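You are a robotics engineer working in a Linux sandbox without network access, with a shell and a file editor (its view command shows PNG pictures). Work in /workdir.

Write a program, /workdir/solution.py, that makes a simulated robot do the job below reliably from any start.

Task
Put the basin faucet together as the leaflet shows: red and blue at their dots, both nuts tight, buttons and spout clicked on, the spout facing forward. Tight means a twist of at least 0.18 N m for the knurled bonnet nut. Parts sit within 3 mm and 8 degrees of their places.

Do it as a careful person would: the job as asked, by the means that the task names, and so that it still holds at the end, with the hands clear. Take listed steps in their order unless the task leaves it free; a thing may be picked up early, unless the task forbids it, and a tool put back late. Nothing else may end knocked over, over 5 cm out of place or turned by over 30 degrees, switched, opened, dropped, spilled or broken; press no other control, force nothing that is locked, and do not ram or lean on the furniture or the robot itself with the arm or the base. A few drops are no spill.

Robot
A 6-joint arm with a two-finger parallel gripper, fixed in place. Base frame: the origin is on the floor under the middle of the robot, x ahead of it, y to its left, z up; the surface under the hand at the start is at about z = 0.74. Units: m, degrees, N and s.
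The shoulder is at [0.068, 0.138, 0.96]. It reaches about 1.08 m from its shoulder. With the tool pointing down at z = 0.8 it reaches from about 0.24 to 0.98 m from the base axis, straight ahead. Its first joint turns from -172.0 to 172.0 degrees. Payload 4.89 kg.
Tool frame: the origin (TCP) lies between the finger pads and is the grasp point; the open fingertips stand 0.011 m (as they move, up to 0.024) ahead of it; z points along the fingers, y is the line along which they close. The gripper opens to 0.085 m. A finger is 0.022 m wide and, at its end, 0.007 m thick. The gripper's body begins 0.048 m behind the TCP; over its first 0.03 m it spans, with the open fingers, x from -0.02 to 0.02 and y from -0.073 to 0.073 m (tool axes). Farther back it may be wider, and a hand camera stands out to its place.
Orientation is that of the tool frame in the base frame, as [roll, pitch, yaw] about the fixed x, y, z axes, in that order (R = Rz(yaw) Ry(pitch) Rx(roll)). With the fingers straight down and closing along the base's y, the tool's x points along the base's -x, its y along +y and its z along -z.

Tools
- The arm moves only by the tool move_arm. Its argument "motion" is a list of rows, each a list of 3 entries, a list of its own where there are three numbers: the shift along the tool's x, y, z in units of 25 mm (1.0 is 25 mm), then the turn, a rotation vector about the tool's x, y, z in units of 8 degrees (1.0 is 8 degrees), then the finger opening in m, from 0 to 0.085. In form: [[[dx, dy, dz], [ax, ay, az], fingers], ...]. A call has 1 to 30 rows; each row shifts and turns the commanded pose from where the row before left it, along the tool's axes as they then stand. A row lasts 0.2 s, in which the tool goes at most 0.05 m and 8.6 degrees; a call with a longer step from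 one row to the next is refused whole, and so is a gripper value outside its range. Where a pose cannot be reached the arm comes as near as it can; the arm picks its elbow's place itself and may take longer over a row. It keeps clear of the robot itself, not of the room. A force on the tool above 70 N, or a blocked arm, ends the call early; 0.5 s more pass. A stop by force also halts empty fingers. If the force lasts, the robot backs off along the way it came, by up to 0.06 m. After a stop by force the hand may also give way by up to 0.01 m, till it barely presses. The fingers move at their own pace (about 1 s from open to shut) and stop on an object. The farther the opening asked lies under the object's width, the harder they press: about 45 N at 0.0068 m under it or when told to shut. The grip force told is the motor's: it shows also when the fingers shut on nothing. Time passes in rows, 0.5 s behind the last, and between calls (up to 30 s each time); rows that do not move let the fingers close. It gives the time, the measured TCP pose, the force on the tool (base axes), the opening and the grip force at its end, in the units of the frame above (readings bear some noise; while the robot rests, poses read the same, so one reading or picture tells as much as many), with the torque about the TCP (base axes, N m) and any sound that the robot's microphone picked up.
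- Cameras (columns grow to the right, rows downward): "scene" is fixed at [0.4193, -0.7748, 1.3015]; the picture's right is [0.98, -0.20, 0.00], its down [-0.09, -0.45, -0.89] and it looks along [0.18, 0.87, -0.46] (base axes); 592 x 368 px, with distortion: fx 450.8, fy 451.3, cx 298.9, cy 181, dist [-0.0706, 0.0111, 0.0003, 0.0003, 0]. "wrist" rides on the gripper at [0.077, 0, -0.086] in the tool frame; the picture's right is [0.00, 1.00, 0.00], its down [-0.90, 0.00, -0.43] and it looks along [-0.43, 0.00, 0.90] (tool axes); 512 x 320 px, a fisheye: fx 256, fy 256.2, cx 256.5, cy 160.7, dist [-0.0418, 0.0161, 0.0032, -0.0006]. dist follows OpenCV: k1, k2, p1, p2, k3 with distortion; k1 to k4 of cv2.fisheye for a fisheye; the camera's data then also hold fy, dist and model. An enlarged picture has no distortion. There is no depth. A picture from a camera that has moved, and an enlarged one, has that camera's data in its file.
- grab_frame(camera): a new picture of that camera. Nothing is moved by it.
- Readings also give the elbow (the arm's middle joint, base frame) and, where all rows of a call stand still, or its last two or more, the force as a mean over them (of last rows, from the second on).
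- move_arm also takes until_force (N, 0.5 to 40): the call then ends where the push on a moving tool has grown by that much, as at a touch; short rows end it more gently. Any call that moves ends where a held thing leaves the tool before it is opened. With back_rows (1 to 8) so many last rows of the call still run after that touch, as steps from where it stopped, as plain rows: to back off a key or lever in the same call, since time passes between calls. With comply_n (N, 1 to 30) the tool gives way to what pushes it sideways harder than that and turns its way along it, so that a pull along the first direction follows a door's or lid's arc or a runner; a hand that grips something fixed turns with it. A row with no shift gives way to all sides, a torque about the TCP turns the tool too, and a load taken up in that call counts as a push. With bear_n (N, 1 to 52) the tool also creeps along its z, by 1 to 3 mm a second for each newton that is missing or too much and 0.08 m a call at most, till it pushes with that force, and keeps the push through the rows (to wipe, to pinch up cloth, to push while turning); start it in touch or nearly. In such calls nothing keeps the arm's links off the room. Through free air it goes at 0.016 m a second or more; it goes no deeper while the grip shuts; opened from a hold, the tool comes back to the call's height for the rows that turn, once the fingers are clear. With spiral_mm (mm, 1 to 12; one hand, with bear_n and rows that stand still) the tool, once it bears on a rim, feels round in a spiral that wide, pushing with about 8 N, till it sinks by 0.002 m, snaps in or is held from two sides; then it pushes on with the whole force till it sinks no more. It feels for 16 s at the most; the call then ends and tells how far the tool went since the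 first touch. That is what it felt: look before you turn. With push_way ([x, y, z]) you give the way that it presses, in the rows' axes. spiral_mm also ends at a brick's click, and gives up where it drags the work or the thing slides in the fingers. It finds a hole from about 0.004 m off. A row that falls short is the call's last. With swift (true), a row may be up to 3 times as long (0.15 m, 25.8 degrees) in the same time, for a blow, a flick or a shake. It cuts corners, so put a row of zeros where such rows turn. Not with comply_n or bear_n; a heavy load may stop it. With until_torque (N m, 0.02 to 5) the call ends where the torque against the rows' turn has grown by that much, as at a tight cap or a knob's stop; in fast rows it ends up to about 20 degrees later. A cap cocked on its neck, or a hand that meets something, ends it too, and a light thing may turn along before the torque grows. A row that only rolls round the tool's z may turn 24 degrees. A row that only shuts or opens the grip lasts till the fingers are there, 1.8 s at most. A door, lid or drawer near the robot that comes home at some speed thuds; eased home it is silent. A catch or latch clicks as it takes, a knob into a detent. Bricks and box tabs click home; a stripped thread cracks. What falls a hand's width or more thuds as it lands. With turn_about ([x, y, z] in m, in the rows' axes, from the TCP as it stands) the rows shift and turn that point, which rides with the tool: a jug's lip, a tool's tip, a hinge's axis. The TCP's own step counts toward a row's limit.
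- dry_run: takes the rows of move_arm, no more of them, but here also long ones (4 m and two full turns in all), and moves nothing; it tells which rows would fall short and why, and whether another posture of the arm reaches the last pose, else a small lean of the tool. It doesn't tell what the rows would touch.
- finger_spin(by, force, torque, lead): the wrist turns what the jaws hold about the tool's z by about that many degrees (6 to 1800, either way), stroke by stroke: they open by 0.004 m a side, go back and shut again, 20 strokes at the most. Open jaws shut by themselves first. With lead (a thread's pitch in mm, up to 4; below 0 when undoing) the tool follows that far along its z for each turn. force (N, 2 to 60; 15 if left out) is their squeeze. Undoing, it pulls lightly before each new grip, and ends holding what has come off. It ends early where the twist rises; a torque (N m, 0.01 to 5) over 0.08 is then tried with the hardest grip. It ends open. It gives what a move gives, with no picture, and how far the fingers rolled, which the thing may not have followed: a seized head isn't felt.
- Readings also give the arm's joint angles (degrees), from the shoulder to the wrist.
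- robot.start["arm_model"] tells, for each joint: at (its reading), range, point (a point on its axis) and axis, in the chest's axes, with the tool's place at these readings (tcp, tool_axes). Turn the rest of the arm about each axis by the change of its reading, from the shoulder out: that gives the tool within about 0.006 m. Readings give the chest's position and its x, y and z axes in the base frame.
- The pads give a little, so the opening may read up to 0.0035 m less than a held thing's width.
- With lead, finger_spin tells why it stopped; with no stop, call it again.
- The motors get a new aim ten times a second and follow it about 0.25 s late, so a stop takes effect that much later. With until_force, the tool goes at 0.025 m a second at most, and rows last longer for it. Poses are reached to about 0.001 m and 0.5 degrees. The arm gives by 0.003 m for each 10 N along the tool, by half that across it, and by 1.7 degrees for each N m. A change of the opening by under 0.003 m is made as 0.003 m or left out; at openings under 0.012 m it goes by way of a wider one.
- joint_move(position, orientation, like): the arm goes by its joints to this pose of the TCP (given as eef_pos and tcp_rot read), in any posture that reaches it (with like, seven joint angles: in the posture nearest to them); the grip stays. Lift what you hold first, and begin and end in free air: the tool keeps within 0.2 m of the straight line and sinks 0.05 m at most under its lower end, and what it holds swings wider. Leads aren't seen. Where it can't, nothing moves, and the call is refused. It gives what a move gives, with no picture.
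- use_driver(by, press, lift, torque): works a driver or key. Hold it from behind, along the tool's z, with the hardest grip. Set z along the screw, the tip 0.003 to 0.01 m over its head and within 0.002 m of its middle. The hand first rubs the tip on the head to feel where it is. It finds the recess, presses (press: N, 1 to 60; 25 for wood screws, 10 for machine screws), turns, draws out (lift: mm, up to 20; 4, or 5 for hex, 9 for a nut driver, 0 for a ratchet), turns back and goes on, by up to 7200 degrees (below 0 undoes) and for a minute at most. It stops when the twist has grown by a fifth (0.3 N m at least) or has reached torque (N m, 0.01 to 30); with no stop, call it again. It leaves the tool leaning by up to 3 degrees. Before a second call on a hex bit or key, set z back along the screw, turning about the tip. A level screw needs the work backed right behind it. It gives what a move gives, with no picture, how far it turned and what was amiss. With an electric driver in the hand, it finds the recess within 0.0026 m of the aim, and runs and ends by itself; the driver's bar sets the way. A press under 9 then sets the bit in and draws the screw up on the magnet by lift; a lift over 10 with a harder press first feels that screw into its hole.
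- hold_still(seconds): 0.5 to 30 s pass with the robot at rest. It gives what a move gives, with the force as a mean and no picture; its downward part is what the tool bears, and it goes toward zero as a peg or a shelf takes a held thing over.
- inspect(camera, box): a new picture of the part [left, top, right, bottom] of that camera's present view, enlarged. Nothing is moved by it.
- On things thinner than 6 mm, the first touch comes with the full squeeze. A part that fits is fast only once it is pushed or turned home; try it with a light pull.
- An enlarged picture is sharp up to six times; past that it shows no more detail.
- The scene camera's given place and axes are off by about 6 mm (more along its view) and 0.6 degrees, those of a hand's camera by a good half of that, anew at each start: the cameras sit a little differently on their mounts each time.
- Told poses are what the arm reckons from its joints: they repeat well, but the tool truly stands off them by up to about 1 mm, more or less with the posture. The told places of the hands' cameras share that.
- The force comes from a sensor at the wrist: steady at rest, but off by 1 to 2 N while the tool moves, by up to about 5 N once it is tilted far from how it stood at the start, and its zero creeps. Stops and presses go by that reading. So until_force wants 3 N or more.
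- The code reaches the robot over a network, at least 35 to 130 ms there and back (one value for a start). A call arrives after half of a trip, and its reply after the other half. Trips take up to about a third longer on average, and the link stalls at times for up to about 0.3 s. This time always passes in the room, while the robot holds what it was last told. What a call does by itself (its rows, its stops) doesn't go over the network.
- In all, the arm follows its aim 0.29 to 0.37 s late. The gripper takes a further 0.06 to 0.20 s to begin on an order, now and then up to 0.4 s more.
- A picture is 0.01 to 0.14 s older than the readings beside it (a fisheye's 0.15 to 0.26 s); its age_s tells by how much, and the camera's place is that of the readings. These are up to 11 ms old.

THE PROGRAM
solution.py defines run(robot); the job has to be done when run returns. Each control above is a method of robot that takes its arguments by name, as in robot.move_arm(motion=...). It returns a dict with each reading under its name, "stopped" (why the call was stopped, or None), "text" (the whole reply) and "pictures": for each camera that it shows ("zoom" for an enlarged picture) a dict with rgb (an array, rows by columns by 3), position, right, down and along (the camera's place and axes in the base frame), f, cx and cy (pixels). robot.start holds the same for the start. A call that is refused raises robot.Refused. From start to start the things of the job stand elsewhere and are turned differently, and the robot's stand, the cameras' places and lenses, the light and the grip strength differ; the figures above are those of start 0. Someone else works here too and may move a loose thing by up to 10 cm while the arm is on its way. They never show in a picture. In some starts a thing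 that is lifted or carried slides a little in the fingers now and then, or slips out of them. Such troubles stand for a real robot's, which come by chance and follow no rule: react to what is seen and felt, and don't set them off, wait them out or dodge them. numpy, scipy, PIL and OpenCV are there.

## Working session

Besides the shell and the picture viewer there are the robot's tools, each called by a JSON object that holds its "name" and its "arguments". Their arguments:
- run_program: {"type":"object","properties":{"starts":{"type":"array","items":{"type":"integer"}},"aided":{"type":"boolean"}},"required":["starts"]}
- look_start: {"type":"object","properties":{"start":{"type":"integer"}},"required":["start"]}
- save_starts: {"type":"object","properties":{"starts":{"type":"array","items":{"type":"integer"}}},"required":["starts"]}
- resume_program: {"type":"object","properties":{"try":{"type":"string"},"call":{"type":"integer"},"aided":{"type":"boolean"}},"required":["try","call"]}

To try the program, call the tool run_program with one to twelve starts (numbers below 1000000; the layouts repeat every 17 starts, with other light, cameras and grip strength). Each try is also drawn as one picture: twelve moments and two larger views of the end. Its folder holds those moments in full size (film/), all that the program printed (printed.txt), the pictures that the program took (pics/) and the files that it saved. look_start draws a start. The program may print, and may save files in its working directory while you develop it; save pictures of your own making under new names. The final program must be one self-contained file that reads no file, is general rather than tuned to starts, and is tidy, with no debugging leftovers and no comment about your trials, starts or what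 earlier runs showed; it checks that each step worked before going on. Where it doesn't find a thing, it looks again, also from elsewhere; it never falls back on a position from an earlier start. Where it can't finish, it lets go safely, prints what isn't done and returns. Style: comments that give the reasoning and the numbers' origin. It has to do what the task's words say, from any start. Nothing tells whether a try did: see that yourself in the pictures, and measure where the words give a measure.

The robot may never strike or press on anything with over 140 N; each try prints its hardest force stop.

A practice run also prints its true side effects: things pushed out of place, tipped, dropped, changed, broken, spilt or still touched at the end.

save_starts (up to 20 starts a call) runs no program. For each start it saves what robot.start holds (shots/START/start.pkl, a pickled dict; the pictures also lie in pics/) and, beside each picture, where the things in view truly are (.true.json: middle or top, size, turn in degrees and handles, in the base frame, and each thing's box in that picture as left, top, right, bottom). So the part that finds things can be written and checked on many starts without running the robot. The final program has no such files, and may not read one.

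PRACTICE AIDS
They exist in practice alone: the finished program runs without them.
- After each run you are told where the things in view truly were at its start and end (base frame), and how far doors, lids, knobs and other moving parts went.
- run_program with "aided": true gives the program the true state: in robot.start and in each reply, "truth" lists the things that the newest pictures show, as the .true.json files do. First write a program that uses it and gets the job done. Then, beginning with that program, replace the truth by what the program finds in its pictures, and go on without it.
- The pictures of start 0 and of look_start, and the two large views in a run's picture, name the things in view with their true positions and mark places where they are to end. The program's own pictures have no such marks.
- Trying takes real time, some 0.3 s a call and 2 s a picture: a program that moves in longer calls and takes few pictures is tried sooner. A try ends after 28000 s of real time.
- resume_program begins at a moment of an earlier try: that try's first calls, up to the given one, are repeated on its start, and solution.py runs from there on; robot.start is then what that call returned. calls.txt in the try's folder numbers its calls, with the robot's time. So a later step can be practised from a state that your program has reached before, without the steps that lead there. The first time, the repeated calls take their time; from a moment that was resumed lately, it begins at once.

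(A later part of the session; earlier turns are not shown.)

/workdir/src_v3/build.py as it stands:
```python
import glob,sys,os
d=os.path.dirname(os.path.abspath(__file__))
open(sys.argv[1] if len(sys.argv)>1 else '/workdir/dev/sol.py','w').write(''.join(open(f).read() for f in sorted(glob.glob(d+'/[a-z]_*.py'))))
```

```bash
cd /workdir; cat src/e_arm.py src/g_scout.py
```

```text
# ----------------------------------------------------------------- the arm

DOWN = pose(np.diag([-1.0, 1, -1]))  # the tool's attitude with the fingers straight down
WIDE_OPEN = 0.085
MID_REACH = 0.62  # half way between the nearest and the farthest that the arm reaches on the table


def tool_attitude(yaw, lean=0):
    """With yaw along the arm the camera is on the robot's side; lean tips the fingers toward it."""
    return turn(Z, yaw) @ DOWN @ turn(Y, lean)


def blend(start, end, share):
    """The pose that lies so far along the straight way between two."""
    swivel = untwist(inverse(start) @ end) * [0, 0, 0, share, share, share]
    return shift(share * (end - start)[:3, 3]) @ start @ twist(swivel)


def paced(way, step):
    """Poses along way(0..1), so close that each is one row of move_arm."""
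    count = 1
    while True:
        poses = [way(share) for share in np.linspace(0, 1, count + 1)]
        moves = np.array([untwist(inverse(a) @ b) for a, b in zip(poses, poses[1:])])
        excess = (np.linalg.norm(moves.reshape(-1, 2, 3), axis=2) / [step, np.radians(8)]).max()
        if excess <= 1:
            return poses[1:]
        count = int(count * excess) + 1


def straight(start, end, step):
    return paced(functools.partial(blend, start, end), step)


class Kinematics:
    """The arm's postures with the elbow up, from the lengths in the robot's own model."""

    def __init__(self, start):
        model = start["arm_model"]
        points, axes, tcp = (np.array(model[key]) for key in ("point", "axis", "tcp"))
        across, ahead = unit(axes[1]), np.array(model["tool_axes"][2])
        self.shoulder = start["chest position"] + points[0]
        self.upper, self.fore = np.linalg.norm(np.cross(np.diff(points[2:5], axis=0), across), axis=1)
        self.hand = (tcp - points[5]) @ ahead
        wrist = tcp - self.hand * ahead
        self.offset, self.neck = (wrist - points[0]) @ across, (points[4] - wrist) @ unit(axes[5])
        # Swung far left or folded tight, the arm would meet the robot's body; stretched, it is singular.
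        self.ranges = np.delete(model["range"], 2, axis=0)
        self.ranges[0, 1], self.ranges[2], self.ranges[4] = 124, (8, 152), (20, 160)

    def solve(self, tool, spare=4):
        """The joint angles, with spare degrees to their stops, and points along forearm and wrist; or None."""
        x, ahead = tool[:3, 0], tool[:3, 2]
        wrist = tool[:3, 3] - self.hand * ahead - self.shoulder
        if np.hypot(*wrist[:2]) < 2 * self.offset:
            return None
        pan = np.arctan2(wrist[1], wrist[0]) - np.arcsin(self.offset / np.hypot(*wrist[:2]))
        out, across = np.array([[np.cos(pan), np.sin(pan), 0], [-np.sin(pan), np.cos(pan), 0]])
        neck = unit(np.cross(across, ahead))
        knuckle = wrist + self.neck * neck
        reach, height = knuckle @ out, knuckle[2]
        cosine = (reach ** 2 + height ** 2 - self.upper ** 2 - self.fore ** 2) / (2 * self.upper * self.fore)
        if abs(cosine) > 1:
            return None
        bend = np.arccos(cosine)
        lift = np.arctan2(reach, height) - np.arctan2(self.fore * np.sin(bend), self.upper + self.fore * cosine)
        angles = np.degrees([pan, lift, bend, lift + bend - np.arctan2(neck[2], -neck @ out),
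                             np.arccos(ahead @ across), np.arctan2(np.cross(neck, x) @ ahead, neck @ x)])
        # The farther left the arm swings, the less it may lean back toward the body, as dry_run tells.
        if ((angles - spare < self.ranges[:, 0]).any() or (angles + spare > self.ranges[:, 1]).any()
                or angles[1] - spare < np.interp(angles[0], (70, 124), (-14, 8))):
            return None
        elbow = self.upper * (np.sin(lift) * out + np.cos(lift) * Z)
        chain = [elbow, knuckle - self.offset * across, knuckle, wrist]
        return angles, self.shoulder + np.vstack([np.linspace(a, b, 6) for a, b in zip(chain, chain[1:])])

    @staticmethod
    def attitude(angles):
        pan, lift, bend, pitch, swivel, roll = angles
        return turn(Z, pan) @ turn(Y, lift + bend - pitch) @ turn(X, 90 - swivel) @ DOWN @ turn(Z, roll)

    def polar(self, point):
        """A point's distance from the first joint's axis, its bearing from there and its height."""
        return np.array([np.hypot(*(point - self.shoulder)[:2]), heading(point - self.shoulder), point[2]])

    def point(self, radius, bearing, height):
        return np.r_[self.shoulder[:2], height] + radius * turn(Z, bearing)[:3, 0]


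class Arm:
    """The robot's controls in terms of poses.

    The rows of move_arm add up on a commanded pose that is never told, and the
    tool sticks up to 0.6 mm and 0.3 degrees off it. So that pose, the aim, is
    tracked here and corrected by the readings with a Kalman filter.
    """

    def __init__(self, robot):
        self.robot, self.kinematics = robot, Kinematics(robot.start)
        self.opening = WIDE_OPEN
        self.held = None  # the part in the fingers, as a body in the tool frame
        self.clicked = False  # whether a click has been heard since this was last cleared
        self.note(robot.start, resync=True)
        self.fisheye = robot.start["pictures"]["wrist"]
        self.camera = inverse(self.tool) @ camera_pose(self.fisheye)

    def note(self, reply, resync=False):
        self.reply, self.width = reply, reply["grip_width"]
        self.force = np.array(reply["ft_force"])
        self.clicked |= any(word in str(reply.get("heard")) for word in ("snap", "click"))
        self.tool = pose(Rotation.from_euler("xyz", reply["tcp_rot"], degrees=True).as_matrix(), reply["eef_pos"])
        if resync:
            self.aim, self.doubt = self.tool, np.diag(np.repeat([1 * MM, 0.006], 3) ** 2)

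    def angles(self):
        return np.delete(self.reply["joint angles"], 2)

    def correct_aim(self, travelled):
        # An error in the aim's turn becomes one of position as the tool travels.
        growth = np.eye(6)
        growth[:3, 3:] = np.cross(travelled, np.eye(3))
        self.doubt = growth @ self.doubt @ growth.T + np.diag(np.repeat([0.1 * MM, 0.0003], 3) ** 2)
        surprise = np.r_[(self.tool - self.aim)[:3, 3], untwist(self.tool @ inverse(self.aim))[3:]]
        # Over 2 mm or 1 degree is more than sticking explains: the aim has been lost.
        self.doubt += np.diag(surprise ** 2 * (abs(surprise) > np.repeat([2 * MM, 0.017], 3)))
        gain = self.doubt @ np.linalg.inv(self.doubt + np.diag(np.repeat([0.5 * MM, 0.004], 3) ** 2))
        change = gain @ surprise
        self.aim = pose((twist(change) @ self.aim)[:3, :3], self.aim[:3, 3] + change[:3])
        self.doubt -= gain @ self.doubt

    def follow(self, poses, steer=True, **options):
        """Go through the poses, one a row. Returns why the robot stopped early, or None."""
        while poses:
            # A correction of the aim may have made the first step too long for one row.
            poses = straight(self.aim, poses[0], 0.045) + poses[1:]
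            stretch = [self.aim, *poses[:30]]
            moves = [untwist(inverse(a) @ b) for a, b in zip(stretch, stretch[1:])]
            rows = [[(move[:3] / 0.025).tolist(), (np.degrees(move[3:]) / 8).tolist(), float(self.opening)]
                    for move in moves]
            reply = self.robot.move_arm(motion=rows, **options)
            self.aim, bearing = stretch[-1], "bear_n" in options
            stopped = reply["stopped"] or "out of reach" in reply["text"] and "a place is out of reach"
            self.note(reply, resync=bool(stopped) or bearing)
            if not stopped:
                poses = poses[30:]
                if steer and not bearing:
                    self.correct_aim((stretch[-1] - stretch[0])[:3, 3])
            elif "left the tool" in stopped and self.held:
                self.held = None
                raise Setback("it slipped out of the fingers")
            elif "left the tool" in stopped and not bearing:
                # Fingers that have only pushed a part are told of its leaving too; they go on.
                poses = poses[np.argmin([abs(place - self.aim).sum() for place in poses[:30]]):]
            elif "out of reach" in stopped:
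                raise Setback(stopped)
            else:
                return stopped
        return None

    def move(self, poses):
        """Go through free air; a stop there is a setback."""
        if stopped := self.follow(poses):
            raise Setback(stopped)

    def feel(self, target, force, step=4 * MM):
        """Go straight toward the target till something pushes back so hard. Tells whether it did.

        The stop comes a row and a half late, which adds 5 N for each mm of step.
        """
        return bool(self.follow(straight(self.aim, target, step), steer=False, until_force=force))

    def bear(self, force, poses=None, **options):
        """Push straight down with that force, for two seconds or while going through the poses."""
        self.follow(poses or [self.aim] * 10, bear_n=force, push_way=(-self.aim[2, :3]).tolist(), **options)

    def unload(self):
        """Back the aim out of what is pressed; the arm gives 3 mm for each 10 N, half that sideways."""
        self.follow([shift(self.force * [0.15, 0.15, 0.3] * MM) @ self.aim], steer=False)
        self.note(self.reply, resync=True)

    def fingertips(self):
        return carry(self.tool, fingertip(self.width) * Z)

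    def grip(self, opening):
        self.opening = opening
        self.follow([self.aim], steer=False)

    def picture(self, point=None, size=None):
        """An enlarged picture, size wide at that point; without a point, the widest square one."""
        box = [96, 0, 416, 320]
        if point is not None:
            local = carry(inverse(self.tool @ self.camera), point)
            tilt = np.radians(angle(local, Z))
            bent = tilt * np.polyval([*self.fisheye["dist"][::-1], 1], tilt ** 2)
            middle = [self.fisheye["cx"], self.fisheye["cy"]] + self.fisheye["f"] * bent * unit(local[:2])
            # A box of 64 pixels is enlarged a little past the six times at which it stays sharp.
            half = np.clip(self.fisheye["f"] * size / 2 / np.linalg.norm(local), 32, 160)
            middle = np.clip(middle, half, [512 - half, 320 - half])
            box = np.r_[middle - half, middle + half].astype(int).tolist()
        # Pictures are up to 0.26 s older than the readings, so the arm has to be at rest.
        self.note(self.robot.hold_still(seconds=0.5))
        return self.robot.inspect(camera="wrist", box=box)["pictures"]["zoom"]


def travel(arm, room, target):
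    """Rise, swing round the first joint over the things on the way, and come down to the target."""
    kinematics, width = arm.kinematics, round(max(arm.opening, arm.width), 3)
    posture = kinematics.solve(target, 0)
    if posture is None:
        raise Setback("a place is out of reach")
    # Turning as the joints would keeps the wrist off its stops, whichever way round that is.
    first, last = arm.angles(), posture[0]
    ends = np.array([kinematics.polar(arm.aim[:3, 3]), kinematics.polar(target[:3, 3])])

    def swing(ends, share):
        return (shift(kinematics.point(*(ends[0] + share * (ends[1] - ends[0]))))
                @ kinematics.attitude(first + share * (last - first)))

    shares = np.linspace(0, 1, 15)
    direct = np.array([swing(ends, share) for share in shares])
    corners = np.vstack([gripper(width).corners] + ([carry(arm.held.pose, arm.held.shape.corners)] if arm.held else []))
    level = room.top_near(direct[:, :3, 3]) + 0.025 - (direct[:, 2, :3] @ corners.T).min()
    for higher, inward in sorted(itertools.product((0, 0.05, 0.1, 0.18), (0, 0.03, 0.07, 0.12, 0.2)), key=sum):
        # The arm is freest in the middle of its reach.
        aloft = ends + np.clip(MID_REACH - ends[:, :1], -inward, inward) * X
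        way = functools.partial(swing, np.maximum(aloft, [0, -np.inf, level + higher]))
        if all(room.clearance(way(share), width, spare=0) > 0.012 for share in shares):
            step = 0.025 if arm.held else 0.04
            # The arm lags and cuts corners, so it rests for a row at each.
            return arm.move([*straight(arm.aim, way(0), step), way(0), *paced(way, step), way(1),
                             *straight(way(1), target, 0.025)])
    raise Setback("no clear way for the arm")


# ------------------------------------------------------------ looking about

class Scout:
    """Takes the camera round and keeps the world's picture of the things up to date."""

    def __init__(self, arm, world):
        self.arm, self.world, self.lens = arm, world, None

    def view(self, point=None, size=None):
        return View(self.arm.picture(point, size), self.lens, self.arm.tool, round(self.arm.width, 3))

    def sweep(self, radius, lean, bearings):
        """Wide pictures from an arc 0.33 m over the table, which is above all that stands on it."""
        self.arm.opening = WIDE_OPEN
        for bearing in bearings:
            place = self.arm.kinematics.point(radius, bearing, TABLE + 0.33)
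            travel(self.arm, self.world.room(), shift(place) @ tool_attitude(bearing, lean))
            yield self.arm.picture(), self.arm.tool

    def survey(self, radius, lean, bearings):
        shots = list(self.sweep(radius, lean, bearings))
        self.lens = self.lens or Lens(table_colour([picture for picture, _ in shots]))
        return [View(picture, self.lens, tool, WIDE_OPEN) for picture, tool in shots]

    def survey_far(self):
        """The back of the table, from those places of an outer arc that lie over it."""
        kinematics, table = self.arm.kinematics, self.world.table
        bearings = kinematics.polar(self.world.things["base"].middle())[1] + np.arange(54, -55, -18)
        return self.survey(0.72, -12, [bearing for bearing in bearings
                                       if table.at(table.top, kinematics.point(0.72, bearing, TABLE))])

    def look_round(self, point, size, count, hidden_by=()):
        """Close-ups of a point from directions as different as the arm and the room allow."""
        arm, room = self.arm, self.world.room()
        arm.opening, options = WIDE_OPEN, []
        for yaw, lean in itertools.product(range(0, 360, 15), range(-20, 61, 10)):
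            attitude = tool_attitude(yaw, lean)
            # The hand stays above the standing spout, the tallest of the things that may not be known yet.
            for distance in (0.3, 0.36):
                tool = shift(point - carry(attitude @ arm.camera, distance * Z)) @ attitude
                if carry(tool, gripper(WIDE_OPEN).corners)[:, 2].min() > TABLE + 0.145:
                    if room.clearance(tool, WIDE_OPEN) > 0.025:
                        options.append((tool, (tool @ arm.camera)[:3, 2], arm.kinematics.solve(tool)[0][5]))
                    break
        # What stands within 0.02 m of the point is its seat, which hides a part only partly.
        options = [o for o in options
                   if first_hit(hidden_by, point - 0.3 * o[1], o[1][None], 4 * MM)[0] > 0.28] or options
        # Views 45 degrees apart place a point well enough; past that, the least turning of the wrist decides.
        roll = arm.angles()[5]
        chosen = sorted(options, key=lambda o: angle(o[1], -Z) + 0.1 * abs(o[2] - roll))[:1]
        while len(chosen) < min(count, len(options)):
            chosen.append(max(options, key=lambda o: min(45 if count < 4 else 90, *(angle(o[1], c[1]) for c in chosen))
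                              - 0.05 * abs(o[2] - roll)))
        views = []
        for tool, _, _ in sorted(chosen, key=lambda o: o[2] * np.sign(-roll)):
            with contextlib.suppress(Setback):  # the other views will do
                travel(arm, room, tool)
                views.append(self.view(point, size))
        if not views:
            raise Setback("the camera can't be brought there")
        return views

    def find_base(self):
        """Find the base and, on it, how the camera sits on the hand. Returns the wide views taken."""
        # The scene camera is set up to look at the work, so the search starts where its axis meets the table.
        scene = camera_pose(self.arm.robot.start["pictures"]["scene"])
        focus = scene[:3, 3] + scene[:3, 2] * (TABLE - scene[2, 3]) / scene[2, 2]
        bearing, views = self.arm.kinematics.polar(focus)[1], []
        for radius, offsets in ((0.48, np.arange(-54, 55, 18)), (0.6, np.arange(63, -64, -18))):
            views += self.survey(radius, 0, bearing + offsets)
            table = Table(views, focus)
            score, base = base_guess(views, table)
            if score < LIKELY:
                continue
            table.mark_clutter(base, [base])
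            self.world.table, self.world.things["base"] = table, base
            close = self.look_round(base.middle(), 0.28, 7)
            base = calibrate(close + best_views(views, base.middle()), base)
            if quality(close, base, []) > LIKELY:
                self.world.things["base"] = base
                return views
        raise Setback("the faucet's base is not to be seen")

    def open_up(self):
        """Find the base, map the table and take stock of the kit."""
        world = self.world
        views = self.find_base()
        views += self.survey_far()
        world.table = Table(views, world.things["base"].middle())
        self.search(views, "rest")
        world.table.mark_clutter(world.things["base"], world.others())
        # The spout is hard to see against the leaflet and is the worst obstacle, so it gets more views.
        world.last_seen["spout"] = world.things.get("rest", world.things["base"]).middle()
        views += self.look_round(world.last_seen["spout"], 0.4, 5)
        doubtful = self.search_all(views, KIT)
        for name in doubtful:
            with contextlib.suppress(Setback):  # it is sought again when its turn comes
                self.locate(name)

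    def search_all(self, views, names, radius=np.inf):
        """Seek these things and return those that remain in doubt.

        One piece of chrome is easily taken for another. So the clear finds come
        first: they explain patches that the others might be drawn to.
        """
        for least in (SURE, FAINT):
            missing = [name for name in names if name not in self.world.things]
            scores = {name: self.search(views, name, least, radius)
                      for name in missing if name != "spout" or least < SURE}
        return [name for name, score in scores.items() if score < (SURE if name == "spout" else LIKELY)]

    def search(self, views, name, least=FAINT, radius=np.inf):
        """Seek a thing on what the others leave unexplained, and note it if its quality is the least asked.

        One that has been seen before may have fallen; it is sought within radius of where it was.
        """
        world, table = self.world, self.world.table
        others, part, rest = world.others(), KIT.get(name), world.things.get("rest")
        if name == "rest":
            score, body = find_rest(views, table, others)
        elif part is SPOUT:
            score, body = find_spout(views, table, world.last_seen[name], others)
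        else:
            fallen = name in world.last_seen
            reach = np.linalg.norm((table.grid - world.kinematics.shoulder)[..., :2], axis=-1)
            away = np.linalg.norm((table.grid - world.last_seen.get(name, table.grid))[..., :2], axis=-1)
            free = table.top & (reach < 1.15) & (away < radius) & ~footprint(others, table.grid, 0.002)
            spots = patches(views, table.grid + min(1.5 * part.middle[2], 0.04) * Z, part.mark, part.size, free, 4)
            if fallen:  # it lies lower then, and its chrome may mirror anything
                paint = GREY | WOOD | BRASS | BLACK if part.mark == GREY else part.mark
                low = patches(views, table.grid + part.size / 3 * Z, paint, part.size, free, 4)
                spots += [spot for spot in low if all(np.linalg.norm((spot - other)[:2]) > 0.01 for other in spots)]
            score, body = find_part(views, part, spots, others, fallen)
            if part is ROD and rest:
                in_holder = refit(views, [Body(ROD, rest.pose @ shift(np.r_[HOLDER, 12] * MM))], others)
                score, body = best_of([(score, body), in_holder])
        if score > least:
            world.things[name] = body
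        return score

    def confirm(self, name):
        """Look closely at a part where it is thought to be, and place it exactly. Tells whether it is there."""
        world = self.world
        body, others = world.things[name], world.others(name)
        part, middle = body.shape, body.middle()
        if part is SPOUT:
            views = self.look_round(middle, 0.24, 6)
            # Its two ends look so much alike that even a good fit may have them swapped.
            found = best_of([best_fit(views, [body], others, ANY_WAY, 6 * MM),
                             find_spout(views, world.table, middle, others)])
        else:
            views = self.look_round(middle, 2 * part.radius + 0.04, 2, others)
            found = refit(views, spun(body), others, 4 * MM)
            if found[0] < SURE or not upright(found[1]) or ends_swapped(views, found[1], others):
                views += self.look_round(middle, 2 * part.radius + 0.04, 4, others)
                body = best_of([refit(views, [found[1]], others), find_part(views, part, [middle], others, True)])[1]
                found = refit(views, spun(flipped(body) if ends_swapped(views, body, others) else body), others)
        if found[0] > LIKELY:
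            world.things[name] = found[1]
        return found[0] > LIKELY

    def locate(self, name):
        """Make sure where a part is: first where it was, then round about there, then all over the table."""
        world = self.world
        if name in world.things:
            world.last_seen[name] = world.things[name].middle()
            if self.confirm(name):
                return
        base = world.things["base"].middle()
        last_seen = world.last_seen.setdefault(name, base)
        for attempt in range(3):
            world.things.pop(name, None)
            if attempt == 1:
                bearing = self.arm.kinematics.polar(base)[1]
                views = self.survey(0.48, 0, bearing + np.arange(-54, 55, 18)) + self.survey_far()
            else:
                views = self.look_round(np.r_[last_seen[:2], TABLE + 0.02], 0.36, 5)
            self.search_all(views, [*self.forget_moved(views), name], np.inf if attempt == 1 else 0.2)
            if name in world.things and self.confirm(name):
                return
        world.things.pop(name, None)
        raise Setback("it is nowhere to be seen")

    def forget_moved(self, views):
        """Drop the loose things that these views no longer show at their places, and return their names."""
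        world, moved = self.world, []
        for name, body in world.things.items():
            near = best_views(views, body.middle())
            if name != "base" and name not in world.mounted and len(near) > 2:
                moved += [name] * bool(refit(near, [body], world.others(name))[0] < FAINT)
        world.last_seen.update((name, world.things.pop(name).middle()) for name in moved)
        return moved
```

```bash
cd /workdir; cat tmp/t2.py; echo ------; cat tmp/lib.py; echo ------; cat dev/tail.py; cat dev/mk.sh; cat dev/x_drop.py
```

```text
exec(open('/workdir/tmp/lib.py').read())
for run in ('033_start196','033_start197'):
    name='hot cartridge'
    L=load_log(run); j=load_state(run,name); j.world.things=things_of(L[42]); b=j.world.things[name]; part=b.shape
    spot=j.world.free_spot(name,b.middle()); print(spot,b.middle())
    for n,o in j.world.things.items():
        if n!=name and o.distance(b.skin()).min()<0.05: print(n,o.distance(b.skin()).min(),o.middle())
    room=j.world.room(name)
    for att in [np.eye(4)]+[lying(part)[0]@s for s in yaws(360,90)]:
        place=resting(part,att,spot).pose; G=other_grips(part,[b.pose,place])
        print(len(G),sum(np.isfinite(access(room,b.pose@g.pose,g)) for g in G),set(g.width for g in G))
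------
import sys, pickle, os, subprocess
subprocess.run(['python3','/workdir/src/build.py'])
exec(open('/workdir/dev/sol.py').read())
np.set_printoptions(precision=2, suppress=True, linewidth=200)
def shape_of(n): return {'base': BASE, 'rest': REST}.get(n) or KIT[n]
class FakeRobot:
    def __init__(s, start): s.start = start
    class Refused(Exception): pass
def load_state(run, step):
    S = pickle.load(open(f"/workdir/runs/{run}/state_{step.replace(' ','_')}.pkl", 'rb'))
    j = Assembly(FakeRobot(S['start'])); w = j.world
    w.things = {k: Body(shape_of(k), p) for k, p in S['things'].items()}; w.mounted = S['mounted']
    w.table = Table.__new__(Table); w.table.__dict__ = S['table']; j.scout.lens = Lens(S['lens'][1]); j.scout.lens.mount = S['lens'][0]
    return j
def load_log(run):
    import glob
    L = [e for f in sorted(glob.glob(f"/workdir/runs/{run}/log*.pkl")) for e in pickle.load(open(f, 'rb'))]
    return L
def view_of(e, lens=None):
    if lens is None:
        lens = Lens(e['lens'][1]); lens.mount = e['lens'][0]
    return View(dict(e, rgb=cv2.imdecode(e['rgb'], 1)), lens, e['tool'], e['w'])
def things_of(e): return {k: Body(shape_of(k), p) for k, p in e['things'].items()}
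def drawn(e, bodies=(), v=None, colour=(255,0,255), size=400):
    img = cv2.imdecode(e['rgb'], 1).copy(); v = v or view_of(e)
    for b in bodies:
        p = edge_samples(v, b, [], 1e-3)[0]
        for x, y in v.pixels(p): cv2.circle(img, (int(round(x)), int(round(y))), 0, colour, -1)
    return cv2.resize(img, (size, size), interpolation=cv2.INTER_AREA)
def sheet(imgs, cols=4, out='/workdir/tmp/m.png'):
    imgs = list(imgs); imgs += [imgs[0]*0]*(-len(imgs) % cols)
    cv2.imwrite(out, np.vstack([np.hstack(imgs[i:i+cols]) for i in range(0, len(imgs), cols)])[..., ::-1])
def table_map(j, size=600):
    t = j.world.table; img = np.zeros((*t.bare.shape, 3), np.uint8)
    img[..., 1] = 90*t.bare + 60*t.top; img[..., 0] = (t.rise/0.3*200 + 55*(t.rise > 0)); img[..., 2] = 255*footprint(j.world.others(), t.grid, 0.001)
    return cv2.resize(img[::-1], (size, size), interpolation=cv2.INTER_NEAREST)
------


# ---- development tail
import pickle, time, traceback, os
np.set_printoptions(precision=2, suppress=True, linewidth=200)
_LOG, _TRUTH, _CTX, _JOB, _CALLS = [], {}, [], [], [0]
_NAMES = {id(v): k.split()[-1] for k, v in KIT.items()} | {id(BASE): 'base', id(REST): 'rest'}
def _fmt(x):
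    if isinstance(x, Body):
        s = f"<{_NAMES.get(id(x.shape))} {(x.middle()-[0,0,TABLE])*1e3} up{x.pose[2,2]:.2f} yaw{heading(x.pose[:3,0]):.0f}"
        T = [t for n, L in _TRUTH.items() for t in L if {'cartridge':'cartridge','rod':'rod','rest':'rest','spout':'faucet spout'}.get(_NAMES.get(id(x.shape)), _NAMES.get(id(x.shape), '?')) in n]
        if T: s += f" err{min((((carry(x.pose, np.array([0.0485, 0, 0.052])) if x.shape is SPOUT else x.middle())-t['centre'])*1e3 for t in T), key=np.linalg.norm).round(1)}"
        return s + ">"
    if isinstance(x, Plan): return f"Plan({x.cost:.2f} w{x.grip.opening} {'work' if x.grip.working else 'other'} {untwist(x.grip.pose)[:3]*1e3} z{x.grip.pose[:3,2]})"
    if isinstance(x, Step): return x.name
    if isinstance(x, (float, np.floating)): return f"{x:.3g}"
    if isinstance(x, tuple) and len(x) == 2: return f"({_fmt(x[0])},{_fmt(x[1])})"
    if isinstance(x, (str, bool, int, np.bool_)): return str(x)
    return ''
def _trace(owner, name, after=None, quiet=False):
    f = getattr(owner, name) if owner else globals()[name]
    def g(*a, **k):
        _CTX.append(name + ':' + ','.join(filter(None, map(_fmt, a)))[:40]); t0 = time.process_time(); n0 = len(_LOG)
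        try: r = f(*a, **k)
        finally: label = _CTX.pop()
        arm = _JOB[0].arm
        if not quiet: print(f"{arm.reply['time_s']:6.1f} #{_CALLS[0]} p{len(_LOG)} {' '*len(_CTX)}{label} -> {_fmt(r)} {after(_JOB[0], *a) if after else ''}", flush=True)
        return r
    setattr(owner, name, g) if owner else globals().__setitem__(name, g)
def _state(j, *a):
    arm = j.arm; s = f"F{arm.force} w{arm.width} g{arm.reply['finger_force']} {'CLICKED' * arm.clicked} {(arm.reply['stopped'] or '')[8:50]}"
    if arm.held and 'base' in j.world.things: s = f"held@{carry(inverse(j.world.things['base'].pose), (arm.tool @ arm.held.pose)[:3,3])*1e3} " + s
    else: s = f"tip {(arm.tool[2,3]-TABLE-fingertip(arm.width))*1e3:.1f} " + s
    return s
def _held(j, *a):
    h = j.arm.held
    return f"{untwist(h.pose)[:3]*1e3} axis{h.pose[:3,2]*57.3} {_fmt(h.at(j.arm.tool @ h.pose))}"
_trace(Scout, 'find_base', lambda j, *a: f"{untwist(j.world.things['base'].pose)[[0,1,5]]*[1e3,1e3,57.3]} mount {untwist(j.scout.lens.mount)*1e3}")
_trace(Scout, 'search', lambda j, s, v, n, *a: _fmt(j.world.things.get(n)))
_trace(Scout, 'confirm', lambda j, s, n: _fmt(j.world.things.get(n)))
_trace(Hands, 'plan'); _trace(Hands, 'close_on', _held); _trace(Hands, 'check_held', _held); _trace(Hands, 'set_aside'); _trace(Hands, 'let_go', quiet=True)
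_trace(Arm, 'feel', _state); _trace(Arm, 'bear', _state); _trace(Arm, 'unload', _state)
for _n in ('refit', 'find_spout', 'base_guess'): _trace(None, _n, quiet=_n == 'refit')
_bf = best_fit
def best_fit(*a, **k):
    r = _bf(*a, **k)
    c = [x.split(':')[0] for x in _CTX]
    if c and (c[-1] in ('close_on', 'inspect', 'check_held') or c[-2:] == ['confirm', 'refit']): print('            fit', c[-1], _fmt(r))
    return r
_trace(Assembly, 'inspect', lambda j, s, st: f"{untwist(inverse(j.seat(st)) @ j.world.things[st.name].pose)*[1e3,1e3,1e3,57.3,57.3,57.3] if st.name in j.world.things else None}")
_trace(Assembly, 'screw_down', _state); _trace(Hands, 'clear', quiet=True)
_pic = Arm.picture
def _picture(self, *a):
    z = _pic(self, *a); j = _JOB[0]
    _LOG.append(dict(z, rgb=cv2.imencode('.png', z['rgb'], [cv2.IMWRITE_PNG_COMPRESSION, 3])[1], tool=self.tool, w=round(self.width, 3), ctx=list(_CTX), truth={k: list(v) for k, v in _TRUTH.items()}, t=self.reply['time_s'],
                     things={k: b.pose for k, b in j.world.things.items()}, held=self.held and self.held.pose, lens=j.scout.lens and (j.scout.lens.mount, j.scout.lens.green)))
    return z
Arm.picture = _picture
class _Robot:
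    def __init__(s, r): s.r, s.start, s.Refused = r, r.start, r.Refused
    def __getattr__(s, n):
        def call(**k):
            r = getattr(s.r, n)(**k); _CALLS[0] += 1
            new = {}
            for t in r.get('truth') or []: new.setdefault(t['name'], []).append(t)
            if n == 'inspect':
                for k_, L in new.items():
                    old = [o for o in _TRUTH.get(k_, []) if all(np.linalg.norm(np.subtract(o['centre'], t['centre'])) > 0.03 for t in L)]
                    _TRUTH[k_] = L + old[:3]
            if n == 'finger_spin': print('            spin', r['eef_pos'], r.get('fingers rolled'), r['stopped'], r.get('heard'))
            elif r.get('heard') or (r.get('stopped') and 'as much as was asked' not in r['stopped']): print('            !!', n, r.get('heard'), r['stopped'])
            return r
        return call
_mount = Assembly.mount
def _dump(self, name):
    w = self.world
    pickle.dump(dict(last_seen=dict(w.last_seen), things={k: b.pose for k, b in w.things.items()}, mounted=set(w.mounted), table={k: (v.astype(np.float32) if v.dtype == float else v) for k, v in w.table.__dict__.items()}, lens=(self.scout.lens.mount, self.scout.lens.green), start=self.arm.robot.start, call=_CALLS[0]),
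                open(f"state_{name.replace(' ', '_')}.pkl", 'wb'))
def _mount2(self, step):
    _dump(self, step.name)
    print(f"==== {step.name} #{_CALLS[0]} cpu {time.process_time():.0f}")
    return _mount(self, step)
Assembly.mount = _mount2
_init = Assembly.__init__
def _init2(self, robot): _JOB.append(self); _init(self, robot)
Assembly.__init__ = _init2
def _shape(n): return {'base': BASE, 'rest': REST}.get(n) or KIT[n]
def _load(j, S):
    w = j.world; w.things = {k: Body(_shape(k), p) for k, p in S['things'].items()}; w.mounted = S['mounted']; w.last_seen = S.get('last_seen', {})
    w.table = Table.__new__(Table); w.table.__dict__ = S['table']; j.scout.lens = Lens(S['lens'][1]); j.scout.lens.mount = S['lens'][0]
_run = run
import builtins
_SAID = []; _OUT = open('trace.txt', 'w')
def print(*a, **k):
    t = ' '.join(map(str, a))
    if (t.startswith('The ') and not t.endswith('is on.')) or t.startswith('Stopped') or t.startswith('Traceback'): _SAID.append(t[-110:])
    _OUT.write(t + '\n'); _OUT.flush()
def run(robot):
    r = _Robot(robot)
    try:
        if not _STATE and not _HOOK: _run(r)
        else:
            S = pickle.load(open(_STATE, 'rb')) if _STATE else None
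            j = Assembly.__new__(Assembly)
            if S:
                now = r.start; r.start = S['start']; j.__init__(r); j.arm.note(now, resync=True); j.arm.opening = min(j.arm.width, 0.085); _load(j, S); _CALLS[0] = S['call']
            else: j.__init__(r); j.scout.open_up()
            if _HOOK: _HOOK(j)
            else:
                for step in j.steps():
                    if step.name not in j.world.mounted: j.mount(step)
    except Exception: traceback.print_exc(); print(traceback.format_exc()[-900:])
    for i in range(0, len(_LOG), 80): pickle.dump(_LOG[i:i+80], open(f'log{i//80}.pkl', 'wb'))
    builtins.print('; '.join(_SAID)[-600:])
    builtins.print(f"END mounted {len(_JOB[0].world.mounted)} t {_JOB[0].arm.reply['time_s']} calls {_CALLS[0]} pics {len(_LOG)} cpu {time.process_time():.0f}")
_HOOK = _STATE = None
#!/bin/bash
# mk.sh [extra.py] : dev build with tail
cd /workdir; python3 src/build.py; cat dev/sol.py dev/tail.py $1 > solution.py; python3 -m py_compile solution.py && python3 -m pyflakes dev/sol.py 2>/dev/null; wc -l dev/sol.py
def _HOOK(j):
    arm, w, h = j.arm, j.world, j.hands
    rnd = np.random.default_rng(int(abs(arm.robot.start['pictures']['wrist']['cx']*1e3)))
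    steps = {s.name: s for s in j.steps()}
    for name in _DROPS:
        print(f"==== {name} #{_CALLS[0]}"); _dump(j, name)
        part = KIT[name]
        try:
            j.scout.locate(name)
            plan = upright(w.things[name]) and h.plan(name, working_grips(part), j.seats(steps[name]))
            if not plan: print('skip', name); continue
            h.close_on(name, plan.grip); h.lift(True)
            spot = w.free_spot(name, arm.tool[:3, 3])
            b = arm.kinematics.polar(spot)[1]
            travel(arm, w.room(), shift(spot + rnd.uniform(0.07, 0.13) * Z) @ tool_attitude(b + rnd.uniform(-60, 60), -rnd.uniform(20, 55)))
            arm.held = None; arm.grip(plan.grip.opening)
        except Setback as e:
            print('prep failed', name, e)
        w.last_seen[name] = arm.fingertips(); log = []
        for k in range(6):
            try:
                h.clear(name)
                j.scout.locate(name); log.append(f"{w.things[name].pose[2,2]:.1f}")
                print('truth', [(t.get('turn'), t.get('size'), {k: v for k, v in t.items() if k not in ('name','centre','turn','size','box')}) for n, L in _TRUTH.items() for t in L if np.linalg.norm(w.things[name].middle() - t['centre']) < 0.02])
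                if upright(w.things[name]) and h.plan(name, working_grips(part), j.seats(steps[name])): log.append('ok'); break
                if part is ROD and h.plan(name, other_grips(part, [w.things[name].pose, j.seat(steps[name])]), j.seats(steps[name])): j.mount(steps[name]); log.append('ok'); break
                h.set_aside(name)
            except Setback as e:
                print('setback', name, e); log.append(str(e)[:14]); w.last_seen[name] = arm.fingertips()
                if 'nowhere' in str(e): break
        print('The', name, *log)
_DROPS = ['hot cartridge', 'hot nut', 'cold nut', 'hot cover', 'hot handle', 'cold handle', 'hot button', 'cold button', 'seal', 'lift rod']
```

```bash
cd /workdir; cat src/d_search.py; python3 tmp/t2.py
```

```text
# ------------------------------------------------------------ finding things

CELL = 4 * MM  # the maps of the table have cells this wide


def square(centre, reach, step=CELL):
    """A level grid of points round a centre, as rows by columns by 3."""
    ticks = np.arange(-round(reach / step), round(reach / step) + 1) * step
    return centre + np.stack(np.meshgrid(ticks, ticks, [0]), -1)[:, :, 0]


def disc(diameter):
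    cells = int(diameter / CELL) | 1
    return cv2.getStructuringElement(cv2.MORPH_ELLIPSE, (cells, cells))


def paint_share(views, points, paint):
    """For each point, the share of the views that show this paint there."""
    seen = np.array([view.paint_at(points) for view in views])
    return np.float32((seen & paint > 0).sum(0) / ((seen > 0).sum(0) + 0.5))


def footprint(bodies, grid, margin):
    """Which cells of a grid lie under the bodies, or within margin of that."""
    mask = np.zeros(grid.shape[:2], np.uint8)
    for body in bodies:
        for solid in body.shape.corners.reshape(-1, 8, 3):
            cells = (carry(body.pose, solid) - grid[0, 0])[:, :2] / CELL
            cv2.fillConvexPoly(mask, cv2.convexHull(np.int32(cells.round())), 1)
    return cv2.dilate(mask, disc(2 * margin)) > 0


def peaks(score, grid, apart, count):
    """The best points of a map that lie so far apart, down to a quarter of the very best."""
    score, found = score.copy(), []
    least = max(score.max() / 4, 0.02)
    while len(found) < count and score.max() > least:
        found.append(grid[np.unravel_index(score.argmax(), score.shape)])
        score[np.linalg.norm(grid - found[-1], axis=-1) < apart] = 0
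    return found


def patches(views, grid, paint, size, allowed, count):
    """Where patches of a paint, about size across, lie on the grid's level."""
    share = paint_share(views, grid, paint) * allowed
    inner, outer = (cv2.GaussianBlur(share, (0, 0), factor * size / CELL) for factor in (0.3, 1))
    return peaks((inner - outer) * allowed, grid, 0.8 * size, count)


def best_views(views, point, count=5):
    """The views that show a point, those that show it largest first."""
    showing = [view for view in views if view.paint_at(point)]
    return sorted(showing, key=lambda view: np.linalg.norm(point - view.eye) / view.f)[:count]


def best_shift(views, body, others, shifts):
    """The body at the shift where the colours fit best, and how well they do."""
    scores = paint_match(views, body, others, shifts)
    # The top is flat where colour can't tell, so take the middle of it.
    top = shifts[scores > 0.99 * scores.max()].mean(0)
    return scores.max(), body.at(shift(top) @ body.pose)


def resting(shape, attitude, point, floor=TABLE):
    """The shape in that attitude with its middle over a point and its lowest spot on the floor."""
    middle, lowest = carry(attitude, shape.middle), carry(attitude, shape.skin)[:, 2].min()
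    return Body(shape, shift([point[0] - middle[0], point[1] - middle[1], floor - lowest]) @ attitude)


def search(views, shape, spots, attitudes, reach, others):
    """Try the attitudes at each spot and up to reach from it; the results, best first."""
    shifts = square(np.zeros(3), reach, max(reach / 10, 1.5 * MM)).reshape(-1, 3)
    found = [best_shift(best_views(views, spot), resting(shape, attitude, spot), others, shifts)
             for spot in spots for attitude in attitudes]
    return sorted(found, key=lambda result: -result[0])


def yaws(span, step):
    return [turn(Z, degrees) for degrees in np.arange(0, span, step)]


def quality(views, body, others):
    """How well the pictures bear a body out, by colours and edges together; 0 to 1.

    A pose that lies deeper in the table than a fit can err counts for less.
    """
    sunk = TABLE - body.skin()[::5, 2].min()
    likeness = np.sqrt(paint_match(views, body, others)[0] * edge_match(views, body, others))
    return likeness * np.interp(sunk, (3 * MM, 20 * MM), (1, 0))


# A thing that is where the model has it scores 0.5 to 0.9, and look-alikes stay under 0.5. Wide
# views show small parts poorly, so there even a faint likeness is worth a closer look.
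FAINT, LIKELY, SURE = 0.31, 0.45, 0.6


def best_of(results):
    """The best among pairs of a quality and a body."""
    return max(results, key=lambda result: result[0], default=(0, None))


def best_fit(views, guesses, others, free, reach):
    """Fit each guess; the quality and the body of the best."""
    fitted = [fit(views, guess, others, free, reach) for guess in guesses]
    return best_of((quality(views, body, others), body) for body in fitted)


def upright(body):
    return body.pose[2, 2] > np.cos(np.radians(12))


def refit(views, guesses, others, reach=3 * MM):
    """Like best_fit for guesses of one attitude; what rests on the table is kept so unless it clearly leans."""
    if abs(guesses[0].skin()[:, 2].min() - TABLE) > 0.3 * MM:
        return best_fit(views, guesses, others, ANY_WAY, reach)
    level = best_fit(views, guesses, others, ON_TABLE, reach)
    if upright(level[1]) and not FAINT < level[0] < SURE:
        return level
    leaning = best_fit(views, [level[1]], others, ANY_WAY, reach)
    return leaning if leaning[0] > level[0] + 0.12 else level


def lying(part):
    """A part's attitudes on its side. A thin end dips to the table; the cartridge also balances on its body."""
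    dips = (-3.9,) if part is ROD else (0, 10.5) if part in CARTRIDGE.values() else (0,)
    return [turn(Y, 90 + dip) for dip in dips]


def find_part(views, part, spots, others, fallen):
    """The quality and the body of the best fit of a small part at any of the spots."""
    groups = [] if part is ROD else [yaws(part.period or 1, 15)]
    if fallen:
        groups += [[yaw @ attitude @ turn(Z, 45) for yaw in yaws(360, 20)] for attitude in lying(part)]
        groups += [[turn(X, 180)]] * (part in TELLTALES)
    found = []
    for spot, attitudes in itertools.product(spots, groups):
        near = best_views(views, spot)
        guesses = search(near, part, [spot], attitudes, max(0.012, 0.8 * part.radius * fallen), others)
        if guesses[0][0] > 0.25:
            # Colour tells little about the turn of a square stem, so the edges have to choose among several.
            score, body = refit(near, [body for _, body in guesses[:3:2] + guesses[1::3][:2]], others)
            # Two things can't be in one place: such a find is the part's twin, or a shadow on something.
            shared = max((other.distance(body.skin()[::5]) < 0.5 * MM).mean() for other in others)
            found.append((score * np.interp(shared, (0.1, 0.5), (1, 0.3)), body))
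    return best_of(found)


def spun(body):
    return [body.at(body.pose @ yaw) for yaw in yaws(body.shape.period or 1, 15)]


def flipped(body):
    return body.at(body.pose @ about(body.shape.middle, turn(X, 180)))


def ends_swapped(views, body, others):
    """Whether the pictures have a part's telltale hole at the other end than the body has."""
    def evidence(twin):
        rim = Body(TELLTALES[body.shape], twin.pose)
        # Along the axis a hole that goes through shows from either end, so only slanting views count.
        slanting = [view for view in views if 20 < angle(view.eye - rim.middle(), rim.middle() - twin.middle()) < 70]
        level = freedom((5, 5, 0), (0, 0, 0), twin.pose[:3, :3])
        # A rim that is there scores over 0.7, mere reflections under 0.4; an unseen end ranks between.
        return max((edge_match([view], fit([view], rim, others, level, 1.5 * MM), others) for view in slanting),
                   default=0.55)
    return body.shape in TELLTALES and evidence(flipped(body)) > evidence(body)


def find_rest(views, table, others):
    spots = patches(views, table.grid + 0.012 * Z, WOOD, 0.08, table.top & ~footprint(others, table.grid, 0.01), 2)
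    guesses = search(views, REST, spots, yaws(360, 15), 0.06, others)
    return best_fit(views, [body for _, body in guesses[:3]], others, ON_TABLE, 0.01)


def base_guess(views, table):
    """The base, from two patches of brass on wood that lie as far apart as its sockets."""
    wood = cv2.blur(paint_share(views, table.grid + 0.02 * Z, WOOD), (25, 25)) > 0.1
    spots = patches(views, table.grid + 0.045 * Z, BRASS, 0.026, table.top & wood, 12)
    return best_of(result for left, right in itertools.permutations(spots, 2)
                   if abs(np.linalg.norm(right - left) - (SOCKETS[1][0] - SOCKETS[0][0]) * MM) < 0.02
                   for result in search(views, BASE, [(left + right) / 2],
                                        [turn(Z, heading(right - left) + more) for more in (-3, 0, 3)], 0.012, []))


def calibrate(views, base):
    """Fit the base together with the camera's mounting, which is off by about 3 mm and 0.3 degrees."""
    # The colours tell how far each view sees the base aside: what turns with the hand is the camera's share.
    slopes, asides = [], []
    for view in views:
        across = view.pose[:3, :2].T
        seen = best_shift([view], base, [], square(np.zeros(3), 0.015, MM).reshape(-1, 3)[:, :2] @ across)[1]
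        slopes.append(np.c_[across[:, :2], -np.eye(2)])
        asides.append(across @ (seen.middle() - base.middle()))
    own, mount = np.linalg.lstsq(np.vstack(slopes), np.concatenate(asides), rcond=None)[0].reshape(2, 2)
    base, views[0].lens.mount = base.at(shift([*own, 0]) @ base.pose), views[0].lens.mount @ shift([*mount, 0])
    for reach in (5 * MM, 3 * MM, 1.5 * MM):
        base = fit(views, base, [], ON_TABLE, reach, freedom((3, 3, 3), (0.4, 0.4, 0.4)))
    return base


def grey_streaks(views, points, others):
    """For each point of a lattice, the share of the views that show a narrow grey streak there."""
    grey, seen = np.zeros((2, *points.shape[:3]), np.float32)
    for view in views:
        # Grey areas much wider than the tube are the leaflet, the plate or a cover; they tell nothing.
        size = int(0.034 * view.f / np.linalg.norm(points.mean((0, 1, 2)) - view.eye)) | 1
        dull = np.float32((view.paint & GREY > 0) | (view.paint == 0))
        kernel = cv2.getStructuringElement(cv2.MORPH_ELLIPSE, (size + 8, size + 8))
        telling = (cv2.dilate(np.uint8(cv2.blur(dull, (size, size)) > 0.85), kernel) == 0) & (view.paint > 0)
        # The streak lies on the tube's upper side, some 5 mm over its axis.
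        pixels = np.float32(view.pixels(points + 5 * MM * Z)).reshape(-1, points.shape[2], 2)
        for total, layer in ((grey, dull * telling), (seen, np.float32(telling))):
            layer = cv2.GaussianBlur(layer, (0, 0), size / 10)
            total += cv2.remap(layer, pixels, None, cv2.INTER_LINEAR).reshape(total.shape)
    volume = grey / np.maximum(seen, 3)
    for body in others:
        near = np.linalg.norm(points - body.middle(), axis=-1) < body.shape.radius
        volume[near] *= body.distance(points[near]) > 5 * MM
    return volume


def spout_guesses(views, table, centre, others, count):
    """Poses of the spout, which may lie any way up, in which its tube runs through grey streaks."""
    points = square(np.r_[centre[:2], TABLE], 0.22) + np.arange(0, 0.14, CELL)[:, None, None, None] * Z
    # A streak that under a third of the views show counts against a pose; the table does so firmly.
    volume = grey_streaks(views, points, others) * table.at(table.top, points) - 0.3
    volume[:2] = -1
    stretches = [(s.frame, spaced(-s.half[2], s.half[2], 0.012)) for s in SPOUT.solids if s.half[2] > 3 * MM]
    axis = np.vstack([carry(frame, along[:, None] * Z) for frame, along in stretches] + [[0, 0, 0], [0.098, 0, 0.044]])
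    ways = np.vstack([0 * along[:, None] + frame[:3, 2] for frame, along in stretches] + [-Z, -Z])

    def score(rotations, places):
        cells = ((axis - SPAN) @ rotations.swapaxes(-1, -2) + places[..., None, :] - points[0, 0, 0]) / CELL
        column, row, level = np.moveaxis(np.clip(cells + 0.5, 0, np.array(volume.shape[::-1]) - 1).astype(int), -1, 0)
        # Upright stretches mirror the table and tell nothing; the two end faces show when they face up.
        rise = rotations[..., 2, :] @ ways.T
        weights = np.c_[1.05 - rise[:, :-2] ** 2, 2 * np.maximum(rise[:, -2:], 0)]
        afloat = np.maximum(level.min(-1) * CELL - 0.025, 0)
        return (weights * volume[level, row, column]).sum(-1) - 200 * afloat

    # Try many turns about the likeliest points, then let the best of them climb.
    spots = peaks(volume + 0.3, points, 0.012, 60)
    if not spots:
        return []
    random = np.random.default_rng(0)
    turns = Rotation.random(6000, random).as_matrix()
    rotations = np.vstack([turns[np.argsort(-score(turns, spot))[:10]] for spot in spots])
    places = np.repeat(spots, 10, axis=0)
    scores = score(rotations, places)
    for size in np.geomspace(1, 0.15, 200):
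        nudges = random.normal(0, size, (len(places), 6))
        tried = Rotation.from_rotvec(0.15 * nudges[:, :3]).as_matrix() @ rotations, places + 5 * MM * nudges[:, 3:]
        new = score(*tried)
        better = new > scores
        rotations[better], places[better], scores[better] = tried[0][better], tried[1][better], new[better]
    guesses = []
    for index in np.argsort(-scores):
        place = pose(rotations[index], places[index]) @ shift(-SPAN)
        if len(guesses) < count and all(abs(carry(place, axis) - carry(g.pose, axis)).max() > 0.012 for g in guesses):
            guesses.append(Body(SPOUT, place))
    return guesses


def find_spout(views, table, centre, others):
    """The quality and the body of the best fit of the spout near a point."""
    found = best_fit(views, spout_guesses(views, table, centre, others, 10), others, ANY_WAY, 6 * MM)
    if found[1] is None:
        return found
    # Of a standing spout only the level run shows as a streak, so try every way to hang the rest from that.
    guesses = []
    for flip, swing in itertools.product((0, 180), range(0, 360, 10)):
        guess = found[1].at(found[1].pose @ about(SPAN, turn(Z, flip) @ turn(X, swing)))
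        skin = guess.skin()[::7]
        if abs(skin[:, 2].min() - TABLE) < 0.02 and min(body.distance(skin).min() for body in others) > -0.01:
            guesses.append(fit(views, guess, others, ANY_WAY, 12 * MM))
    return best_fit(views, [found[1], *guesses], others, ANY_WAY, 4 * MM)
[0.26 0.5  0.74] [0.26 0.58 0.75]
base 0.02438502132037 [0.27 0.68 0.77]
16 2 {0.0198}
0 0 set()
0 0 set()
0 0 set()
0 0 set()
[0.27 0.45 0.74] [0.26 0.52 0.75]
base 0.028554319704831063 [0.22 0.62 0.77]
cold cartridge 0.048446041134711584 [0.31 0.58 0.77]
16 2 {0.0198}
0 0 set()
0 0 set()
0 0 set()
0 0 set()
```

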